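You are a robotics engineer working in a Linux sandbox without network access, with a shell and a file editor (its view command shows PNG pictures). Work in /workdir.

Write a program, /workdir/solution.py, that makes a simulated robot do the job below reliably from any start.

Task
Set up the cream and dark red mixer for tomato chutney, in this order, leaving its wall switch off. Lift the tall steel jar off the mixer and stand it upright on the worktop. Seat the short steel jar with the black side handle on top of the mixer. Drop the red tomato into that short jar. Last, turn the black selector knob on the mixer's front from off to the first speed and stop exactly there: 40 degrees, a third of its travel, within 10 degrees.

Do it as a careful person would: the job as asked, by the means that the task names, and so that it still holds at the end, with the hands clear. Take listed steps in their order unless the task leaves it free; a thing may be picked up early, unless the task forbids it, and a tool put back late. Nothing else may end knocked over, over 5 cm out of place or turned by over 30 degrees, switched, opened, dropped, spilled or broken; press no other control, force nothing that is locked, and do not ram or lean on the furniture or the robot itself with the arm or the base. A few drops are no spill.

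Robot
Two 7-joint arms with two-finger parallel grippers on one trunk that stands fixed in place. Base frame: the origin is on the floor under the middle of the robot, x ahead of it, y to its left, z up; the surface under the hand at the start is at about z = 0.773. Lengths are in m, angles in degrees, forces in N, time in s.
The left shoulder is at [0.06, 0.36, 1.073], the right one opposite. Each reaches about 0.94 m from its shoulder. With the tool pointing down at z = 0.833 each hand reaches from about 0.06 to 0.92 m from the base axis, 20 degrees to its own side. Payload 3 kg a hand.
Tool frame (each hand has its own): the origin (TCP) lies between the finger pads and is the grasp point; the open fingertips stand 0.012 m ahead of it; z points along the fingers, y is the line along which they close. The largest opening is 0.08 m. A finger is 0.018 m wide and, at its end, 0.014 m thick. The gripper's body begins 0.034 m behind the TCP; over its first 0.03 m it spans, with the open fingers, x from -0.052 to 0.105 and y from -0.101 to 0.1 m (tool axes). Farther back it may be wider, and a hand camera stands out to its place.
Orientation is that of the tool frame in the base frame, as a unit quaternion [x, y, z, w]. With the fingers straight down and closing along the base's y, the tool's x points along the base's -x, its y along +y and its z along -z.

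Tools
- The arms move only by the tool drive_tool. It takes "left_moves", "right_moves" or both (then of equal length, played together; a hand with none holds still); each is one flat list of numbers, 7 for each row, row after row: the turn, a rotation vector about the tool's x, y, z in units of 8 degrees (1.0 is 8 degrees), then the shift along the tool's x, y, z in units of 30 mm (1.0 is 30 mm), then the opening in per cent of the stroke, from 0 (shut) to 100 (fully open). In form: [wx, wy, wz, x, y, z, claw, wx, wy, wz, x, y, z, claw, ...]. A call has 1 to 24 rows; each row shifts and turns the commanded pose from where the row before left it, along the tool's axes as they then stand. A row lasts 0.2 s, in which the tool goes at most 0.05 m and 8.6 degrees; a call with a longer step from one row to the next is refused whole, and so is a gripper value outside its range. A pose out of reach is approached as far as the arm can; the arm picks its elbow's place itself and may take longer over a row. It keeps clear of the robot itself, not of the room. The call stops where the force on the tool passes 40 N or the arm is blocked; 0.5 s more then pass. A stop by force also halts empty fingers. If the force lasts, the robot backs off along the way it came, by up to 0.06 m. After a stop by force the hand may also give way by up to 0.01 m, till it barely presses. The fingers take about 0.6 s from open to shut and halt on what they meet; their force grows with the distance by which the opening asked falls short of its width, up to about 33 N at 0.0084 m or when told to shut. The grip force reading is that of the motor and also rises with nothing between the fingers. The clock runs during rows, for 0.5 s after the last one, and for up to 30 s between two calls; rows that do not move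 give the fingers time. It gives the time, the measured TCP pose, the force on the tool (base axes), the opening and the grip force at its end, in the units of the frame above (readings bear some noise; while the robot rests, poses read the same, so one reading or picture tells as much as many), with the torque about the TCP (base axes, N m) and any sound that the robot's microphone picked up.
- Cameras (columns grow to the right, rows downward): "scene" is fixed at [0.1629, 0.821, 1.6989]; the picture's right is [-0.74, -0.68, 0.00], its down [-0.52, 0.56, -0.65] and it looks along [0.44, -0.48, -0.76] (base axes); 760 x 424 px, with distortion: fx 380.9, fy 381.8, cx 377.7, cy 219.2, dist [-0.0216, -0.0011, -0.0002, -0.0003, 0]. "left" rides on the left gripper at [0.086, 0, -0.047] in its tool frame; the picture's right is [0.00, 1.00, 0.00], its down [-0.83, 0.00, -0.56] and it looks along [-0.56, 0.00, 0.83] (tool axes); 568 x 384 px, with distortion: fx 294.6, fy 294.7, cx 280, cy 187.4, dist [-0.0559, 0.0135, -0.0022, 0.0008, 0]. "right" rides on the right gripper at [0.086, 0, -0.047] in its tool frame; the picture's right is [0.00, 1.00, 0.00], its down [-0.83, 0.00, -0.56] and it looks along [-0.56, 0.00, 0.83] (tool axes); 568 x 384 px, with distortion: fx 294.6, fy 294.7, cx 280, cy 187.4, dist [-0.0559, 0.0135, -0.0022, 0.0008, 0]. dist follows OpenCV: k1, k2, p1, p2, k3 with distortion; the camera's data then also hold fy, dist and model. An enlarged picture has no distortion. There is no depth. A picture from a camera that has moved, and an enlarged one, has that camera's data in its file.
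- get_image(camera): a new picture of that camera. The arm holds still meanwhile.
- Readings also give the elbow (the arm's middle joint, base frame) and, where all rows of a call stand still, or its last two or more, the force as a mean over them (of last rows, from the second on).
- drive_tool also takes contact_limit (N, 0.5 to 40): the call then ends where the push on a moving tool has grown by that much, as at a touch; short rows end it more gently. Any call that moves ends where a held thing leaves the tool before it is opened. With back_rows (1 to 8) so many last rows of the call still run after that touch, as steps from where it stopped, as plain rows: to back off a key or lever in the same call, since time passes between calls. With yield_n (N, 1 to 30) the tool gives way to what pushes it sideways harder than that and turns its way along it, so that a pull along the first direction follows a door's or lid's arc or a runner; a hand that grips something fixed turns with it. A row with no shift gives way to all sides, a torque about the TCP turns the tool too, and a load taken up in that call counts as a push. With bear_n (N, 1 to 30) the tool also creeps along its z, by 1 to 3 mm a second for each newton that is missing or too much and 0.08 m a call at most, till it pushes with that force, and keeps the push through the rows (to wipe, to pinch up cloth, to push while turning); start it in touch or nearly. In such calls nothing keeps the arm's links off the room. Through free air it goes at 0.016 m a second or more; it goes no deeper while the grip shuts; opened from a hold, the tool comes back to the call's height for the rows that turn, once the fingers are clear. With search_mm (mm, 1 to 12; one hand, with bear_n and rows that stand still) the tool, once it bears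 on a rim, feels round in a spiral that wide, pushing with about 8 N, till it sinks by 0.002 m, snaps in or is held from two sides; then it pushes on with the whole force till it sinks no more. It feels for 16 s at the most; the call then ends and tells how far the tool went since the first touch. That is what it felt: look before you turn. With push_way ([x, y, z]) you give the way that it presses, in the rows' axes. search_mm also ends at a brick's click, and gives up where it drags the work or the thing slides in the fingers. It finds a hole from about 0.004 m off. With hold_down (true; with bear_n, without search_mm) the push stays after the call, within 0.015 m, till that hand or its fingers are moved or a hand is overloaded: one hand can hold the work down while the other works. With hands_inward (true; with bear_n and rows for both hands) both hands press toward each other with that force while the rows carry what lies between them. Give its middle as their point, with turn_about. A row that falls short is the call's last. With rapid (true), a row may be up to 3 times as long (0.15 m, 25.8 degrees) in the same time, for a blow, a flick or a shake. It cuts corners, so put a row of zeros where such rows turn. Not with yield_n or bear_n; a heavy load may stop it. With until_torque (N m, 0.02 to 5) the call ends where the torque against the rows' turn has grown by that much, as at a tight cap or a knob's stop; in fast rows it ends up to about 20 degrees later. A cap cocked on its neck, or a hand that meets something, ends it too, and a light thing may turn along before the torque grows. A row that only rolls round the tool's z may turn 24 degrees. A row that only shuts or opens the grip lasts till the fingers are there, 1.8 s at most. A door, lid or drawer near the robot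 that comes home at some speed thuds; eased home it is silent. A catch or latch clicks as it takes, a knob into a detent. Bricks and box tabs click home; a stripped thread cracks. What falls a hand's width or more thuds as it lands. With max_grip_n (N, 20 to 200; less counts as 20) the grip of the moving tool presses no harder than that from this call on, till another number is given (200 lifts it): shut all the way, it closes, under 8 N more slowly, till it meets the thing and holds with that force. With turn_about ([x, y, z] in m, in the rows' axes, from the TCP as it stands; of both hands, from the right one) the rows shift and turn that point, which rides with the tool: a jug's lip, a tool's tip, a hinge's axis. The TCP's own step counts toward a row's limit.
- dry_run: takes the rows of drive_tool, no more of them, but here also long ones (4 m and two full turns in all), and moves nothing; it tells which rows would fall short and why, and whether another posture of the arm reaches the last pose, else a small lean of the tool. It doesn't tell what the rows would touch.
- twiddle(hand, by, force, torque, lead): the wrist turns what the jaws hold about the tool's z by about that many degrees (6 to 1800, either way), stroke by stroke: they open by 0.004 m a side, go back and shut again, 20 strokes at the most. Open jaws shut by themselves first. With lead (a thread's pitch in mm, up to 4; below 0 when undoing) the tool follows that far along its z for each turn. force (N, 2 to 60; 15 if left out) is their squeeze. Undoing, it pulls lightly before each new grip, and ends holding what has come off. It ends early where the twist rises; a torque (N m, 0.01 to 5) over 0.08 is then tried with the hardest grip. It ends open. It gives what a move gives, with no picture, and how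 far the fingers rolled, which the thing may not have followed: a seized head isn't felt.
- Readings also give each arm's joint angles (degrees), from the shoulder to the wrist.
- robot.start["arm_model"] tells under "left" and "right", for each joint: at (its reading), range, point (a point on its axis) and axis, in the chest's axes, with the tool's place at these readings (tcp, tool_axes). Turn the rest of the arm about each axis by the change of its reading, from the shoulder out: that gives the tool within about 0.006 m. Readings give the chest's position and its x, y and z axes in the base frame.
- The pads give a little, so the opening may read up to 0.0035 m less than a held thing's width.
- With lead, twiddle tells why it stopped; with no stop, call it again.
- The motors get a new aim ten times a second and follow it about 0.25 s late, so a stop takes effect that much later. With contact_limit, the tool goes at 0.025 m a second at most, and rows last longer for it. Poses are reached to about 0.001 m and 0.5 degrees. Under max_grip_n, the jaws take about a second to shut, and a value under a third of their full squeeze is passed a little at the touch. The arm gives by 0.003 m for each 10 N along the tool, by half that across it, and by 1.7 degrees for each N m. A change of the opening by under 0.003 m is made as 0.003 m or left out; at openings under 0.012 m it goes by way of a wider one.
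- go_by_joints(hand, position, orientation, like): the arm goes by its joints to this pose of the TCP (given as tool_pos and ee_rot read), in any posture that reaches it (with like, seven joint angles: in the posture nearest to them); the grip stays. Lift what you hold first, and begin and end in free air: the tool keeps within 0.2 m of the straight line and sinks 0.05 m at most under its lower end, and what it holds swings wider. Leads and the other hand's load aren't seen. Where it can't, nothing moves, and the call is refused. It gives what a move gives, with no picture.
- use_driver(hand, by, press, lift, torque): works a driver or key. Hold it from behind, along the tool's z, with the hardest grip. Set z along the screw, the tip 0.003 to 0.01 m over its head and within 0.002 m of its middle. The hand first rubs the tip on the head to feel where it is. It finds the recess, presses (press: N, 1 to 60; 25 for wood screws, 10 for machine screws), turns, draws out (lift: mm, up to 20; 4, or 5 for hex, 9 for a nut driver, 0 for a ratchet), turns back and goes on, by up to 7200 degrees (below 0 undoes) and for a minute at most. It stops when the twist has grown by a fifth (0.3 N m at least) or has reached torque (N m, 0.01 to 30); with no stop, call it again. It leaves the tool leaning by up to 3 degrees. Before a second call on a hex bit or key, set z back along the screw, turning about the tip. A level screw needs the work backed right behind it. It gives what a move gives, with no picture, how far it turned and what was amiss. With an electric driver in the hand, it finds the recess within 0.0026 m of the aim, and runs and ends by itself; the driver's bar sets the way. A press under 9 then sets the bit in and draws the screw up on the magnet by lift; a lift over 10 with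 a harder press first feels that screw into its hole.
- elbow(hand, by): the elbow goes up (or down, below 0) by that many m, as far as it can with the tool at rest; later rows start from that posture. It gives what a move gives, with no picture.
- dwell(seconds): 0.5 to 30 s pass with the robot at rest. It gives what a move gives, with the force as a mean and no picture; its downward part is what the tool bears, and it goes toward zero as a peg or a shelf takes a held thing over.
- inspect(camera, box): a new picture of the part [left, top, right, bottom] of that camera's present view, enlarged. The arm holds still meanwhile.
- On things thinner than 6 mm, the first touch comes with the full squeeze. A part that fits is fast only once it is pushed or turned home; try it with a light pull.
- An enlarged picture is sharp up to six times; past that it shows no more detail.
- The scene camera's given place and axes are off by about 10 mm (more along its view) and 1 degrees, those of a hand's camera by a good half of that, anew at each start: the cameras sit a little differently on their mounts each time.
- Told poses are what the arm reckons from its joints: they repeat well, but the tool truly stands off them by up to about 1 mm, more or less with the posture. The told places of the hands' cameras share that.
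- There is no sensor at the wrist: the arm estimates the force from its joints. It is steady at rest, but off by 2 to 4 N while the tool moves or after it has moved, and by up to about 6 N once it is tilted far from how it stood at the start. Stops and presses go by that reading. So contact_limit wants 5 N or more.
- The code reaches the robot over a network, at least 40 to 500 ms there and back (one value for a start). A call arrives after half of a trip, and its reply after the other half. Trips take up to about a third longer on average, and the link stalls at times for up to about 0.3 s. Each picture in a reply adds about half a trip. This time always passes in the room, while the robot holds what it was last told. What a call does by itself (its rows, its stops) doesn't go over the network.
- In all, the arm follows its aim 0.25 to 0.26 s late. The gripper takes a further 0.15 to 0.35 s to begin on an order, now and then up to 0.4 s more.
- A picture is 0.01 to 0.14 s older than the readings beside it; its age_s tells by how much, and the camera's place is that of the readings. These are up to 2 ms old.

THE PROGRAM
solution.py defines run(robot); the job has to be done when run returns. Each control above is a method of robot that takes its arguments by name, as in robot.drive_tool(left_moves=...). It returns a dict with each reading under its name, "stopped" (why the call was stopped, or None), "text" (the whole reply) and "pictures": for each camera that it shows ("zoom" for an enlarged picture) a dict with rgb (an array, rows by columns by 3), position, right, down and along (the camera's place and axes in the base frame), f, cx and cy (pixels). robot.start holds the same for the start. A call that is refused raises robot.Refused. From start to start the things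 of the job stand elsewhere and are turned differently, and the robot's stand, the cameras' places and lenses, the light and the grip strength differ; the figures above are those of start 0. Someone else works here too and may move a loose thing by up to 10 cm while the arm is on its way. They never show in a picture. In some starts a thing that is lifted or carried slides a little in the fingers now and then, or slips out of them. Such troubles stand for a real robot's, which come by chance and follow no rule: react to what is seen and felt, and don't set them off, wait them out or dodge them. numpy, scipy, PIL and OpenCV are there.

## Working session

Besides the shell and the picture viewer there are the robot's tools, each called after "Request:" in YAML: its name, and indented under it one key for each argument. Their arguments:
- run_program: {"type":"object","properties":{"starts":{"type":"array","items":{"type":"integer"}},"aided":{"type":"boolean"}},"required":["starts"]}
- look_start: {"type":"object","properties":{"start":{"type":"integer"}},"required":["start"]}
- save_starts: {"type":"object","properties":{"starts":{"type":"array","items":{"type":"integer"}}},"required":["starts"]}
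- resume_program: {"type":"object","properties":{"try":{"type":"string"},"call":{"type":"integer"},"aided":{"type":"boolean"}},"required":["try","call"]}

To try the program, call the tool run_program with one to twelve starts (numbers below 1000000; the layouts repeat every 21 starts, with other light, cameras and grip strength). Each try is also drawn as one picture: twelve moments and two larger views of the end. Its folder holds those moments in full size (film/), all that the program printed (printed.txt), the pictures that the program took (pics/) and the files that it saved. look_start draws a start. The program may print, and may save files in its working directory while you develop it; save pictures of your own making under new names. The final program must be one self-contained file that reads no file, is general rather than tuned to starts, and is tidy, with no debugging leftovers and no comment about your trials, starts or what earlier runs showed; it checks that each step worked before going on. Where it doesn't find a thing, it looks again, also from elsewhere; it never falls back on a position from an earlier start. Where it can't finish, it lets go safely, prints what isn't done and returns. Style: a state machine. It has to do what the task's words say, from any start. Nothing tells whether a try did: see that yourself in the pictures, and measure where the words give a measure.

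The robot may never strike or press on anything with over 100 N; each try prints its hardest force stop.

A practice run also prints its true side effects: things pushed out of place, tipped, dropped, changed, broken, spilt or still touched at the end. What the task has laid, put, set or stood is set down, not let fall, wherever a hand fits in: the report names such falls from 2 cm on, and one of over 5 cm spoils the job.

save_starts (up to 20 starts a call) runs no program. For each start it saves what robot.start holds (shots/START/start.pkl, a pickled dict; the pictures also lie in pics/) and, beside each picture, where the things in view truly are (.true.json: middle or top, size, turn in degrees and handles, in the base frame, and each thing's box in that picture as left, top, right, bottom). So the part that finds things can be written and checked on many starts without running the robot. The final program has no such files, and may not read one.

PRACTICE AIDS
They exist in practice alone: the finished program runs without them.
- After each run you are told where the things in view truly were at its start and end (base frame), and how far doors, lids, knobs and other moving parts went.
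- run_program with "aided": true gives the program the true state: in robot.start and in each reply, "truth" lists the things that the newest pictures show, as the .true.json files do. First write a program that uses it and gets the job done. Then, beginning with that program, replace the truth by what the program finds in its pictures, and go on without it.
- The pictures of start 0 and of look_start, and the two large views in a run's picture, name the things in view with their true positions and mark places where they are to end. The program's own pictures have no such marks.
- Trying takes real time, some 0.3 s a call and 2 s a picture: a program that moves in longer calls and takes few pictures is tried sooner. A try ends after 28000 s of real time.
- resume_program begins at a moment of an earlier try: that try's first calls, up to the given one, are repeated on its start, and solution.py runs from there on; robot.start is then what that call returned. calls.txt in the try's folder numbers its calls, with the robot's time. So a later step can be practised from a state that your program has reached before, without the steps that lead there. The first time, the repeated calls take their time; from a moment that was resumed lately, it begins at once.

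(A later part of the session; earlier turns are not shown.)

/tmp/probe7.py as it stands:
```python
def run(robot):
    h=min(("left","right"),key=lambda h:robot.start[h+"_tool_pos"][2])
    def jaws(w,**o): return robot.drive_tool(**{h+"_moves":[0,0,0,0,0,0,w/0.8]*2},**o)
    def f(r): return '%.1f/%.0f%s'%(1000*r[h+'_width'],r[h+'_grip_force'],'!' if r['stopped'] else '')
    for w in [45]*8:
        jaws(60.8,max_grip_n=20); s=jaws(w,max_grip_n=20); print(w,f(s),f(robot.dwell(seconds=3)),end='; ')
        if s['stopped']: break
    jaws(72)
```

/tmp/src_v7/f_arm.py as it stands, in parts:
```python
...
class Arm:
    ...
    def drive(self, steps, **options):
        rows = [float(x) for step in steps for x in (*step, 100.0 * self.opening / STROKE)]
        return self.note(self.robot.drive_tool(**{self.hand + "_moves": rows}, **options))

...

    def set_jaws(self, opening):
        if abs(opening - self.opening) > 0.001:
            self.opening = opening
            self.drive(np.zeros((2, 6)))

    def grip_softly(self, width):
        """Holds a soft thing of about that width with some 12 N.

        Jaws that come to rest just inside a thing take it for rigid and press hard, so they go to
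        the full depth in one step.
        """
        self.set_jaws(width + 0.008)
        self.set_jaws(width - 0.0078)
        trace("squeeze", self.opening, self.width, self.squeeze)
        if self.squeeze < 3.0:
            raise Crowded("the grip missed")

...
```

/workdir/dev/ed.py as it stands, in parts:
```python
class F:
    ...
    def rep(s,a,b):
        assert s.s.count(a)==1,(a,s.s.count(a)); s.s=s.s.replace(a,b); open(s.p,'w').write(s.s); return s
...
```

```bash
cd /workdir; cat src/h_job.py
```

```text
# ---------------------------------------------------------------- the job

STEPS = ("stand the tall jar on the worktop", "seat the short jar on the mixer",
         "drop the tomato into the short jar", "turn the knob to the first speed")
SURVEY_LANE = vectors([-0.39, -0.32, -0.40, -0.32, -0.40, -0.32], [-0.17, -0.12, -0.05, 0.03, 0.11, 0.19], 0.0)
MOST_ATTEMPTS, MOST_DETOURS, MOST_INSPECTIONS, ATTEMPTS_PER_CALIBRATION = 14, 5, 28, 5


class Job:
    """The state machine. Each state is a method that returns the next state, or None at the end."""

    def __init__(self, robot):
        self.robot = robot
        self.arm, self.other = Arm(robot, "right"), Arm(robot, "left")
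        self.mixer = self.room = self.worktop = None
        self.tall_jar = self.short_jar = self.tomato = None
        self.fallen_jar = self.leaning_jar = None
        self.done = [False] * len(STEPS)
        self.tall_jar_set_down = self.just_surveyed = False
        self.plan, self.loaded, self.knob = None, False, 0.0
        self.attempts = self.detours = self.inspections = 0
        self.last_grip, self.failures = None, []

    def run(self):
        state = self.find_mixer
        while state:
            trace("STATE", state.__name__)
            try:
                state = state()
            except (Setback, self.robot.Refused) as setback:
                print("Setback in %s: %s" % (state.__name__, setback))
                trace("SETBACK", setback)
                self.attempts += 1
                if self.last_grip:
                    self.failures.append((self.last_grip, 1.5 if isinstance(setback, Crowded) else 0.15))
                state = self.recover if self.attempts < MOST_ATTEMPTS + 3 else None
        for step, done in zip(STEPS, self.done):
            if not done:
                print("Not done: " + step)

    # -- what the states share

    @property
    def seat(self):
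        return self.mixer.raised(SEAT_HEIGHT)

    @property
    def subjects(self):
        """What each step handles, as far as it has been found."""
        return self.tall_jar, self.short_jar, self.tomato, self.mixer

    def on_mixer(self, thing):
        return thing is not None and self.mixer.local(thing.origin)[2] > 0.5 * SEAT_HEIGHT

    def things(self):
        return [(MIXER_SHAPE, self.mixer), (KNOB_SHAPE, self.mixer), (TALL_SHAPE, self.tall_jar),
                (SHORT_SHAPE, self.short_jar), (TOMATO_SHAPE, self.tomato)]

    def room_without(self, *shapes):
        other_arm = [(foot + UP, 0.13) for foot in (self.other.chain.shoulder, self.other.parked.origin)]
        return self.room.plus(other_arm, *(posts(shape, pose) for shape, pose in self.things() if shape not in shapes))

    def other_handed(self):
        """The job as it would be with the other arm at work."""
        job = copy.copy(self)
        job.arm, job.other = self.other, self.arm
        return job

    def go(self, goal):
        arm, aloft = self.arm, self.mixer.place([-0.3, 0.0, 0.46])
        detours = [Pose(aloft, attitude(arm.bearing(aloft), 80.0, arm.side * roll)) for roll in (90.0, 0.0, 170.0)]
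        arm.travel(goal, self.room_without(), goal.raised(0.15), *detours)

    def viewpoint(self, target, distance, dip, roll):
        """The pose for a picture of `target`, at a flatter dip where the arm doesn't reach the one asked for."""
        arm = self.arm
        poses = viewing_pose(target, distance, arm.bearing(target), dip - np.arange(0.0, 21.0, 4.0), arm.side * roll)
        return poses[np.argmax(arm.chain.solve(poses)[1] > 5.0)]

    def viewpoints_over_mixer(self):
        return [self.viewpoint(self.seat.place([0.0, 0.0, 0.09]), 0.33, dip, 172.0) for dip in (86.0, 71.0)]

    def viewpoints_over_worktop(self):
        shift = 0.02 * level(120.0 * self.attempts) * (self.attempts > 0)
        return [self.viewpoint(self.mixer.place(station + shift), 0.55, 90.0, 172.0) for station in SURVEY_LANE]

    def look_from(self, viewpoint):
        self.arm.set_jaws(STROKE)
        self.go(viewpoint)
        return self.arm.look()

    def distance_from_mixer(self, arm):
        return norm(self.mixer.origin - arm.chain.shoulder)

    def too_far_to_look(self):
        """Whether the working arm has to leave the looking to the other one."""
        if self.distance_from_mixer(self.arm) < self.distance_from_mixer(self.other):
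            return False
        viewpoints = self.viewpoints_over_mixer() + self.viewpoints_over_worktop()
        return any(self.arm.chain.solve(viewpoint)[1] < 0.0 for viewpoint in viewpoints)

    def plans(self, step, *ignored):
        """The candidate ways for a step, as if the `ignored` shapes were not there; a fallen jar comes first."""
        arm = self.arm
        if self.fallen_jar:
            room = self.room_without()
            return righting_plans(arm, room, self.fallen_jar, self.tall_jar is None, free_spots(room, self.worktop))
        if step == 0:
            later = [self.plans(each, TALL_SHAPE) for each in (1, 2, 3) if self.subjects[each] and not self.done[each]]
            room = self.room_without(TALL_SHAPE)
            return tall_jar_plans(arm, room, self.tall_jar, free_spots(room, self.worktop), later)
        if step == 1:
            return short_jar_plans(arm, self.room_without(SHORT_SHAPE, *ignored), self.short_jar, self.seat.origin)
        room = self.room_without(SHORT_SHAPE, TOMATO_SHAPE, KNOB_SHAPE, *ignored)
        seated = self.short_jar if self.done[1] else None
        if step == 2:
            room = room.plus(posts(KNOB_SHAPE, self.mixer), posts(HANDLE_SHAPE[1:], seated))
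            return tomato_plans(arm, room, self.tomato, (seated or self.seat).place(SHORT_RIM.height * UP))
        return knob_plans(arm, room.plus(posts(SHORT_SHAPE, seated)), self.mixer, FIRST_SPEED - self.knob)

    def begin(self, plans):
        """Picks one of the ways and takes the open hand to where it starts."""
        plan = plans.best(self.failures)
        self.last_grip, self.just_surveyed = plan.grip, False
        self.go(plan.entry)
        self.plan = plan
        self.arm.set_jaws(plan.opening)
        return plan

    def take_hold(self, least, most):
        self.arm.set_jaws(0.0)
        if not least <= self.arm.width <= most:
            raise Setback("the grip missed")

    def carry(self, *poses, pace=0.03):
        self.loaded = True
        self.arm.move(*poses, pace=pace)
        if not self.arm.holding:
            raise Setback("the load was lost")

    def set_down(self, pose, slack):
        """Lowers the load onto what bears it, and tells how far over `pose` that was."""
        if not self.arm.feel(pose.raised(-slack)):
            raise Setback("the load met nothing to stand on")
        self.arm.move(self.arm.aim.raised(0.001))
        return self.arm.pose.origin[2] - pose.origin[2]

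    def let_go(self, opening, rise):
        self.arm.set_jaws(opening)
        self.plan, self.loaded = None, False
        self.arm.move(self.arm.aim.raised(0.03), pace=0.008)
        self.arm.rise(rise - 0.03)

    # -- states that look

    def find_mixer(self):
        """Looks for the mixer with both hands' cameras, from elsewhere at each attempt, and picks the nearer arm."""
        arms = self.arm, self.other
        for arm in arms if self.attempts else ():
            lookout = arm.lookout(25.0 * (self.attempts % 3) - 15.0, 0.42, 0.12)
            arm.swing(lookout, arm.chain.solve(lookout)[0])
        self.mixer = find_mixer([arm.look() for arm in arms])
        if self.mixer is None:
            raise Setback("the mixer was not seen")
        self.room, self.tall_jar = Room(self.mixer, np.full(GRID.shape[:2], 0.33)), self.tall_jar or self.seat
        self.arm, self.other = sorted(arms, key=self.distance_from_mixer)
        return self.park_other_arm

    def calibrate(self):
        """Measures the mixer's pose and how the working arm's camera sits."""
        views, sightings = [], []
        for distance, dip, roll in ((0.41, 39.0, 0.0), (0.42, 55.0, 80.0), (0.45, 64.0, 160.0)):
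            views.append(self.look_from(self.viewpoint(self.mixer.place([-0.03, 0.0, 0.18]), distance, dip, roll)))
            close_up = self.arm.enlarge(views[-1], self.mixer.place([-0.05, 0.0, 0.12]), 0.10)
            sightings.append(sight_mixer(close_up, self.mixer))
        sightings, fingers = [s for s in sightings if s], sight_fingers(views, self.arm.pose)
        if len(sightings) < 2:
            raise Setback("the mixer was not seen clearly")
        for width in (30.0, 5.0, 1.0):
            self.mixer = fit_mixer(sightings, self.mixer, width, self.arm.mount, fingers)
        trace("mixer", self.mixer.origin, self.mixer.heading, len(sightings), len(fingers), self.arm.mount)
        return self.inspect_mixer

    def inspect_mixer(self):
        """Finds out what is on the mixer."""
        self.inspections += 1
        if self.inspections > MOST_INSPECTIONS:
            return None
        if self.too_far_to_look():
            return self.choose_step if self.just_surveyed else self.change_arms
        views = [self.look_from(viewpoint) for viewpoint in self.viewpoints_over_mixer()]
        tall, short = find_on_mixer(views, TALL_RIM, self.mixer), None
        if tall is None and not self.tall_jar_set_down:
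            self.leaning_jar = find_leaning_jar(views, self.seat)
            if self.leaning_jar:
                return self.draw_up_leaning_jar
        if tall is None:
            guess = find_on_mixer(views, SHORT_RIM, self.mixer) or self.seat.raised(0.012)
            short = fit_standing_jar(views, guess, 0.02, 0.01, 8.0)
        self.done[1] = short is not None and norm(short.origin - self.seat.origin) < SEAT_PLAY and short.tilt < 5.0
        self.done[2] = self.done[1] and tomato_in_jar(views[0], short.origin)
        trace("on mixer", tall and (tall.place([0, 0, 0.192]), tall.tilt), self.done, short and (self.seat.local(short.origin), short.tilt))
        if tall or self.on_mixer(self.tall_jar):
            self.tall_jar = tall
        self.short_jar = short and short @ upright(np.zeros(3), find_handle(views, short.origin) - short.heading)
        return self.survey

    def survey(self):
        """Finds out what stands on the worktop."""
        views = [self.look_from(viewpoint) for viewpoint in self.viewpoints_over_worktop()]
        front, reach = self.mixer @ upright([-0.32, 0.14, 0.0]), (0.24, 0.34)
        if not self.on_mixer(self.tall_jar):
            foot = find_ring(views, TALL_RIM, front, reach)
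            self.tall_jar = None if foot is None else upright(foot, self.tall_jar.heading if self.tall_jar else 0.0)
        self.done[0] = self.tall_jar_set_down and self.tall_jar is not None and not self.on_mixer(self.tall_jar)
        if not self.on_mixer(self.short_jar):
            foot = find_ring(views, SHORT_RIM, front, reach, least=0.6)
            self.short_jar = None if foot is None else upright(foot, find_handle(views, foot))
        middle = None if self.done[2] else find_tomato(views, self.mixer.origin[2])
        self.tomato = None if middle is None else upright(middle - TOMATO_MIDDLE * UP)
        heights, self.worktop = relief(views, self.mixer)
        known = [post for thing in self.things() for post in posts(*thing)]
        missing = TALL_RIM if self.tall_jar is None else SHORT_RIM if self.short_jar is None else None
        self.fallen_jar = missing and find_lying_jar(views, missing, front, np.add(reach, 0.04))
        if self.fallen_jar:
            known += [(self.fallen_jar.place([missing.radius, 0.0, along]), missing.radius)
                      for along in np.linspace(0.03, missing.height - 0.02, 3)]
        self.room, self.just_surveyed = Room(self.mixer, clutter(heights, self.mixer, known)), True
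        trace("survey", self.done, [None if p is None else (self.mixer.local(p.origin), p.heading) for p in (self.tall_jar, self.short_jar, self.tomato)])
        return self.choose_step

    # -- states that decide

    def choose_step(self):
        """Takes the next step, unless the other arm, or the tall jar stood elsewhere, would make it much easier."""
        step = self.done.index(False)
        if not (self.subjects[step] or self.fallen_jar):
            raise Setback("nothing was found to " + STEPS[step])
        states = self.take_tall_jar, self.take_short_jar, self.take_tomato, self.turn_knob
        direct = self.right_fallen_jar if self.fallen_jar else states[step]
        merits = {direct: self.plans(step).rated(self.failures).max()}
        if merits[direct] < -1.0 and self.detours < MOST_DETOURS:
            merits[self.change_arms] = self.other_handed().plans(step).rated(self.failures).max() - 0.6
            if step > 0 and not self.fallen_jar:
                merits[self.take_tall_jar] = self.plans(step, TALL_SHAPE).rated(self.failures).max() - 0.9
        trace("options", {state.__name__: round(merit, 2) for state, merit in merits.items()})
        state = max(merits, key=merits.get)
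        self.detours += state != direct
        return state

    def change_arms(self):
        self.arm, self.other = self.other, self.arm
        return self.park_other_arm

    # -- states that act

    def park_other_arm(self):
        self.other_handed().go(self.other.parked)
        return self.inspect_mixer if self.arm.mount.any() else self.calibrate

    def take_tall_jar(self):
        plan = self.begin(self.plans(0))
        self.arm.creep(plan.grip)
        self.take_hold(0.015, 0.045)
        self.done[0] = self.tall_jar_set_down = False
        self.carry(plan.lift, pace=0.012)
        return self.stand_tall_jar

    def stand_tall_jar(self):
        plan = self.plan
        self.carry(plan.over)
        height = self.set_down(plan.place, 0.012)
        trace("tall jar down", height)
        if height > 0.018:
            raise Setback("something is under the tall jar")
        self.tall_jar, self.tall_jar_set_down = plan.place @ plan.grip.inverse() @ self.tall_jar, True
        self.let_go(plan.opening, 0.15)
        return self.inspect_mixer

    def take_short_jar(self):
        arm, plan = self.arm, self.begin(self.plans(1))
        for hover in (0.12, 0.05):
            arm.creep(plan.grip.raised(hover))
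            seen = fit_standing_jar([arm.look()], self.short_jar, 0.006)
            if seen is None or norm(seen.origin - self.short_jar.origin) > 0.015:
                raise Setback("the short jar is no longer where it was")
            shift = seen.origin - self.short_jar.origin
            plan.grip, self.short_jar = plan.grip.shifted(shift), self.short_jar.shifted(shift)
        arm.creep(plan.grip)
        self.take_hold(0.001, 0.012)
        self.carry(plan.grip.raised(0.03), pace=0.01)
        self.carry(plan.lift)
        return self.seat_short_jar

    def seat_short_jar(self):
        arm, plan = self.arm, self.plan
        held = plan.grip.inverse() @ self.short_jar
        waiting = self.seat.raised(0.06).origin
        aside = (plan.over @ held).origin - waiting
        self.carry(plan.over)

        def measure(views):
            jar = fit_held_jar(views, arm.pose, arm.pose @ held)
            if jar is None:
                raise Setback("the short jar is not in the fingers")
            trace("held", self.seat.local(jar.origin), jar.tilt, jar.heading, "moved", held.origin - arm.pose.local(jar.origin))
            return jar

        for nudge in [np.zeros(3)] * 2 + list(0.004 * level(bearing(aside) + np.array([180.0, 0.0, 90.0, 270.0]))):
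            views, heading = [], (arm.pose @ held).heading
            for part in (1.4, 1.0):
                self.carry(upright(waiting + part * aside, heading) @ held.inverse(), pace=0.01)
                views.append(arm.look())
                held = arm.pose.inverse() @ measure(views)
            seated = upright(self.seat.origin + nudge, heading)
            self.carry(seated.raised(0.036) @ held.inverse(), pace=0.01)
            height = self.set_down(seated @ held.inverse(), 0.012)
            trace("short jar down", height)
            if height < 0.01 and measure([arm.look()]).tilt < 7.0:
                self.short_jar = seated
                self.let_go(0.024, 0.09)
                return self.inspect_mixer
            self.carry(arm.aim.raised(0.06 - height), pace=0.01)
        raise Setback("the short jar does not go into its seat")

    def take_tomato(self):
        arm, plan = self.arm, self.begin(self.plans(2))
        middle, widths = self.tomato.origin + TOMATO_MIDDLE * UP, []
        for hover in (0.10, 0.05):
            arm.creep(plan.grip.raised(hover))
            view = arm.look()
            balls = [ball for ball in red_balls(view, self.mixer.origin[2]) if norm(ball[0] - middle) < 0.015]
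            if not balls:
                raise Setback("the tomato is no longer where it was")
            seen, girth = balls[0]
            ray = unit(seen - view.at)
            shift = np.cross(ray, np.cross(seen - middle, ray))
            trace("tomato off by", seen - middle, shift)
            plan.grip, middle = plan.grip.shifted(shift), middle + shift
            widths.append(np.ptp(girth @ plan.grip.axes[:, 1]))
        excess = np.mean(widths) - 2.0 * TOMATO_RADIUS
        if excess < -0.0035 - 0.0004 * self.attempts:
            raise Crowded("the tomato is too flat on this side")
        arm.creep(plan.grip)
        arm.grip_softly(2.0 * TOMATO_RADIUS + 0.5 * max(excess, -0.0015))
        self.carry(plan.grip.raised(0.03), pace=0.01)
        self.carry(plan.lift)
        return self.drop_tomato

    def drop_tomato(self):
        arm, plan = self.arm, self.plan
        self.carry(plan.over)
        if arm.feel(plan.place) and norm(arm.pose.origin - plan.place.origin) > 0.012:
            raise Setback("the tomato met the jar's rim")
        self.tomato = None
        self.let_go(arm.opening + 0.0125, 0.08)
        return self.inspect_mixer

    def turn_knob(self):
        arm = self.arm

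        def read():
            angle = read_knob(arm.enlarge(arm.look(), self.mixer.place(KNOB_FACE), 0.03), self.mixer)
            trace("knob at", angle)
            if angle is None:
                raise Setback("the knob's mark was not seen")
            return angle

        plan = self.begin(self.plans(3))
        arm.creep(plan.near)
        expected, self.knob = self.knob, read()
        if abs(self.knob - expected) < 5.0:
            arm.creep(plan.grip)
            self.take_hold(0.025, 0.045)
            arm.move(plan.turned, pace=0.005)
            arm.set_jaws(plan.opening)
            arm.move(plan.clear, pace=0.01)
            self.knob = read()
        if abs(self.knob - FIRST_SPEED) > 6.0:
            raise Setback("the knob stands at %.0f degrees" % self.knob)
        self.let_go(plan.opening, 0.2)
        self.done[3] = True
        return None

    # -- states that put things right

    def draw_up_leaning_jar(self):
        arm, self.tall_jar = self.arm, None
        plan = self.begin(hooking_plans(arm, self.room_without(), self.leaning_jar, self.seat.origin))
        arm.feel(plan.grip.raised(-0.012))
        arm.drag(plan.place.origin - plan.grip.origin)
        self.let_go(plan.opening, 0.1)
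        return self.inspect_mixer

    def right_fallen_jar(self):
        tall = self.tall_jar is None
        arm, plan = self.arm, self.begin(self.plans(0 if tall else 1))
        arm.creep(plan.near)
        arm.creep(plan.grip)
        self.take_hold(0.001, 0.045)
        plan.grip = plan.place
        self.carry(plan.lift, pace=0.012)
        self.set_down(plan.place, 0.012)
        self.tall_jar_set_down |= tall
        self.let_go(plan.opening, 0.15)
        return self.inspect_mixer

    def recover(self):
        """Puts back what the hand still holds, lets go, draws the hand clear and looks afresh."""
        arm, plan, self.just_surveyed = self.arm, self.plan, False
        if plan and self.loaded and arm.holding:
            aloft = arm.aim.raised(max(plan.lift.origin[2] - arm.aim.origin[2], 0.0))
            arm.move(aloft, plan.lift, plan.grip.raised(0.04), pace=0.02)
            arm.feel(plan.grip)
        if plan:
            self.let_go(plan.opening, max(plan.entry.origin[2] - arm.aim.origin[2], 0.08))
        if self.attempts >= MOST_ATTEMPTS:
            return None
        if not arm.mount.any():
            return self.find_mixer
        return self.inspect_mixer if self.attempts % ATTEMPTS_PER_CALIBRATION else self.calibrate


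def run(robot):
    Job(robot).run()
```

```bash
cd /workdir; cp /tmp/probe7.py solution.py; ls runs 2>/dev/null | tail -5; ls
```

```text
113_start496
114_start503
115_start498
116_start496
117_start496
__pycache__
build.sh
dev
old
pics
runs
shots
solution.py
src
start0
view
```

Request:
resume_program:
  try: "106_start498"
  call: 113

```text
start 498: the program ran to its end; ended at 302 s after 25 calls; force stops 0; side effects: none; picture: runs/118_start498/film.png
truly, at the start (base frame, m): tall mixer jar middle [0.898, 0.043, 1.029], turned 2.0 degrees; main worktop top [0.647, 0.835, 0.784], turned 2.0 degrees; small mixer jar middle [0.608, 0.148, 0.837], turned 96.0 degrees; ripe tomato middle [0.507, 0.368, 0.802], turned -99.0 degrees; mixer speed knob middle [0.762, 0.039, 0.852], turned to 0.0 degrees (shut 0.0, open 120.0); tall mixer jar lid middle [0.874, 0.042, 1.136], turned 2.0 degrees; pressure cooker lid middle [0.629, -0.313, 1.08], turned 152.0 degrees; pressure cooker middle [0.639, -0.318, 0.981], turned 152.0 degrees; puri press lid middle [0.675, 0.509, 0.908], turned to 110.0 degrees (shut 0.0, open 110.0)
truly, at the end (base frame, m): tall mixer jar middle [0.458, -0.096, 0.869], turned -12.0 degrees; main worktop top [0.647, 0.835, 0.784], turned 2.0 degrees; small mixer jar middle [0.892, 0.057, 0.997], turned 39.0 degrees; ripe tomato middle [0.507, 0.368, 0.802], turned -99.0 degrees; mixer speed knob middle [0.762, 0.039, 0.852], turned to 0.0 degrees (shut 0.0, open 120.0); brass mortar middle [0.643, 0.365, 0.827], turned 2.0 degrees; small mixer jar lid middle [0.457, 0.529, 0.805], turned 2.0 degrees; puri press lid middle [0.675, 0.509, 0.908], turned to 110.0 degrees (shut 0.0, open 110.0); brass pestle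 middle [0.754, 0.338, 0.872], turned 2.0 degrees; peeled chikoo middle [0.761, 0.475, 0.808], turned -1.0 degrees; small steel bowl middle [0.769, 0.48, 0.8], turned 90.0 degrees; puri press middle [0.674, 0.641, 0.817], turned -178.0 degrees; peppercorn cup middle [0.819, 0.221, 0.822], turned 7.0 degrees; coconut scraper middle [0.932, 0.384, 0.862], turned -178.0 degrees
truly, parts that move: mixer speed knob turns from 0 (shut) to 120 (open) degrees: 0 at the start, 0 to 0 on the way, 0 at the end; puri press lid turns from 0 (shut) to 110 (open) degrees: 110 at the start, 110 to 110 on the way, 110 at the end
45 49.0/18 47.6/15; 45 47.6/15 47.6/15; 45 47.3/15 47.3/15; 45 47.3/15 47.3/15; 45 47.6/13 47.6/13; 45 47.6/12 47.3/13; 45 47.3/14 47.3/13; 45 47.6/13 47.3/13;
```

Request:
resume_program:
  try: "106_start503"
  call: 113

```text
start 503: the program ran to its end; ended at 309 s after 25 calls; force stops 0; side effects: none; picture: runs/119_start503/film.png
truly, at the start (base frame, m): tall mixer jar middle [0.86, -0.006, 1.028], turned 5.0 degrees; main worktop top [0.568, 0.772, 0.783], turned 5.0 degrees; small mixer jar middle [0.506, -0.073, 0.836], turned -150.0 degrees; mixer jar seat top [0.836, -0.008, 0.943], turned 5.0 degrees; ripe tomato middle [0.59, 0.174, 0.801], turned -38.0 degrees; mixer speed knob middle [0.725, -0.018, 0.851], turned to 0.0 degrees (shut 0.0, open 120.0); puri press lid middle [0.613, 0.447, 0.907], turned to 110.0 degrees (shut 0.0, open 110.0); kadhi ladle middle [0.921, 0.44, 1.258], turned -85.0 degrees; pressure cooker lid middle [0.61, -0.376, 1.079], turned 155.0 degrees; tall mixer jar lid middle [0.836, -0.008, 1.135], turned 5.0 degrees; brass pestle middle [0.701, 0.281, 0.871], turned 5.0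 degrees; brass mortar middle [0.589, 0.302, 0.826], turned 5.0 degrees; flour sieve middle [0.91, 0.557, 1.313], turned -85.0 degrees; pressure cooker middle [0.621, -0.381, 0.98], turned 155.0 degrees; coconut scraper crank middle [0.889, 0.376, 0.923], turned to -0.4 degrees (shut 0.0, open 360.0); peeled chikoo middle [0.7, 0.418, 0.807], turned 2.0 degrees
truly, at the end (base frame, m): tall mixer jar middle [0.366, 0.287, 0.868], turned 46.0 degrees; main worktop top [0.568, 0.772, 0.783], turned 5.0 degrees; small mixer jar middle [0.835, -0.032, 0.996], turned -93.0 degrees; ripe tomato middle [0.59, 0.176, 0.801], turned -40.0 degrees; mixer speed knob middle [0.725, -0.018, 0.851], turned to 0.0 degrees (shut 0.0, open 120.0); brass mortar middle [0.589, 0.302, 0.826], turned 5.0 degrees; brass pestle middle [0.701, 0.281, 0.871], turned 5.0 degrees; peppercorn cup middle [0.772, 0.167, 0.821], turned 10.0 degrees; small steel bowl middle [0.709, 0.423, 0.799], turned 93.0 degrees; puri press lid middle [0.613, 0.447, 0.907], turned to 110.0 degrees (shut 0.0, open 110.0); tall mixer jar lid middle [0.349, 0.269, 0.975], turned 46.0 degrees; mixer grinder middle [0.836, -0.008, 0.874], turned -85.0 degrees; coconut scraper middle [0.877, 0.336, 0.861], turned -175.0 degrees; small mixer jar lid middle [0.395, 0.456, 0.804], turned 5.0 degrees; coconut scraper crank middle [0.889, 0.376, 0.923], turned to -0.4 degrees (shut 0.0, open 360.0); puri press middle [0.605, 0.579, 0.816], turned -175.0 degrees
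truly, parts that move: mixer speed knob turns from 0 (shut) to 120 (open) degrees: 0 at the start, 0 to 0 on the way, 0 at the end; puri press lid turns from 0 (shut) to 110 (open) degrees: 110 at the start, 110 to 110 on the way, 110 at the end; coconut scraper crank turns from 0 (shut) to 360 (open) degrees: -0.4 at the start, -0.4 to -0.4 on the way, -0.4 at the end
45 47.8/15 47.7/14; 45 47.7/15 47.5/14; 45 47.5/15 47.4/15; 45 47.7/14 47.7/14; 45 47.5/15 47.4/15; 45 47.7/14 47.7/13; 45 47.7/13 47.7/13; 45 47.5/15 47.4/15;
```

```bash
cd /workdir/dev; cat > /tmp/e8.py <<'EOF'
from ed import F
F('f_arm.py').rep('''    def set_jaws(self, opening):
        if abs(opening - self.opening) > 0.001:
            self.opening = opening
            self.drive(np.zeros((2, 6)))
''','''    def set_jaws(self, opening, **options):
        if abs(opening - self.opening) > 0.001:
            self.opening = opening
            self.drive(np.zeros((2, 6)), **options)
''').rep('''so they go to
        the full depth in one step.
        """
        self.set_jaws(width + 0.008)
        self.set_jaws(width - 0.0078)
''','''so they go to
        the full depth in one step, slowed by the lowest cap on their force.
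        """
        for opening in (width + 0.008, width - 0.0078):
            self.set_jaws(opening, max_grip_n=20.0)
''')
F('h_job.py').rep('self.arm.set_jaws(0.0)','self.arm.set_jaws(0.0, max_grip_n=200.0)')
EOF
PYTHONPATH=.:$PYTHONPATH python /tmp/e8.py; cd ..; python dev/final.py /workdir/solution.py; diff /tmp/final_v7.py solution.py; cp solution.py /tmp/final_v8.py; rm -rf /tmp/src_v8; cp -r src /tmp/src_v8; wc solution.py; df -h /workdir | tail -1
```

```text
1003c1003
<     def set_jaws(self, opening):
---
>     def set_jaws(self, opening, **options):
1006c1006
<             self.drive(np.zeros((2, 6)))
---
>             self.drive(np.zeros((2, 6)), **options)
1012c1012
<         the full depth in one step.
---
>         the full depth in one step, slowed by the lowest cap on their force.
1014,1015c1014,1015
<         self.set_jaws(width + 0.008)
<         self.set_jaws(width - 0.0078)
---
>         for opening in (width + 0.008, width - 0.0078):
>             self.set_jaws(opening, max_grip_n=20.0)
1326c1326
<         self.arm.set_jaws(0.0)
---
>         self.arm.set_jaws(0.0, max_grip_n=200.0)
 1611  8857 77956 solution.py
/dev/vda        252G  6.8G   75G   9% /
```

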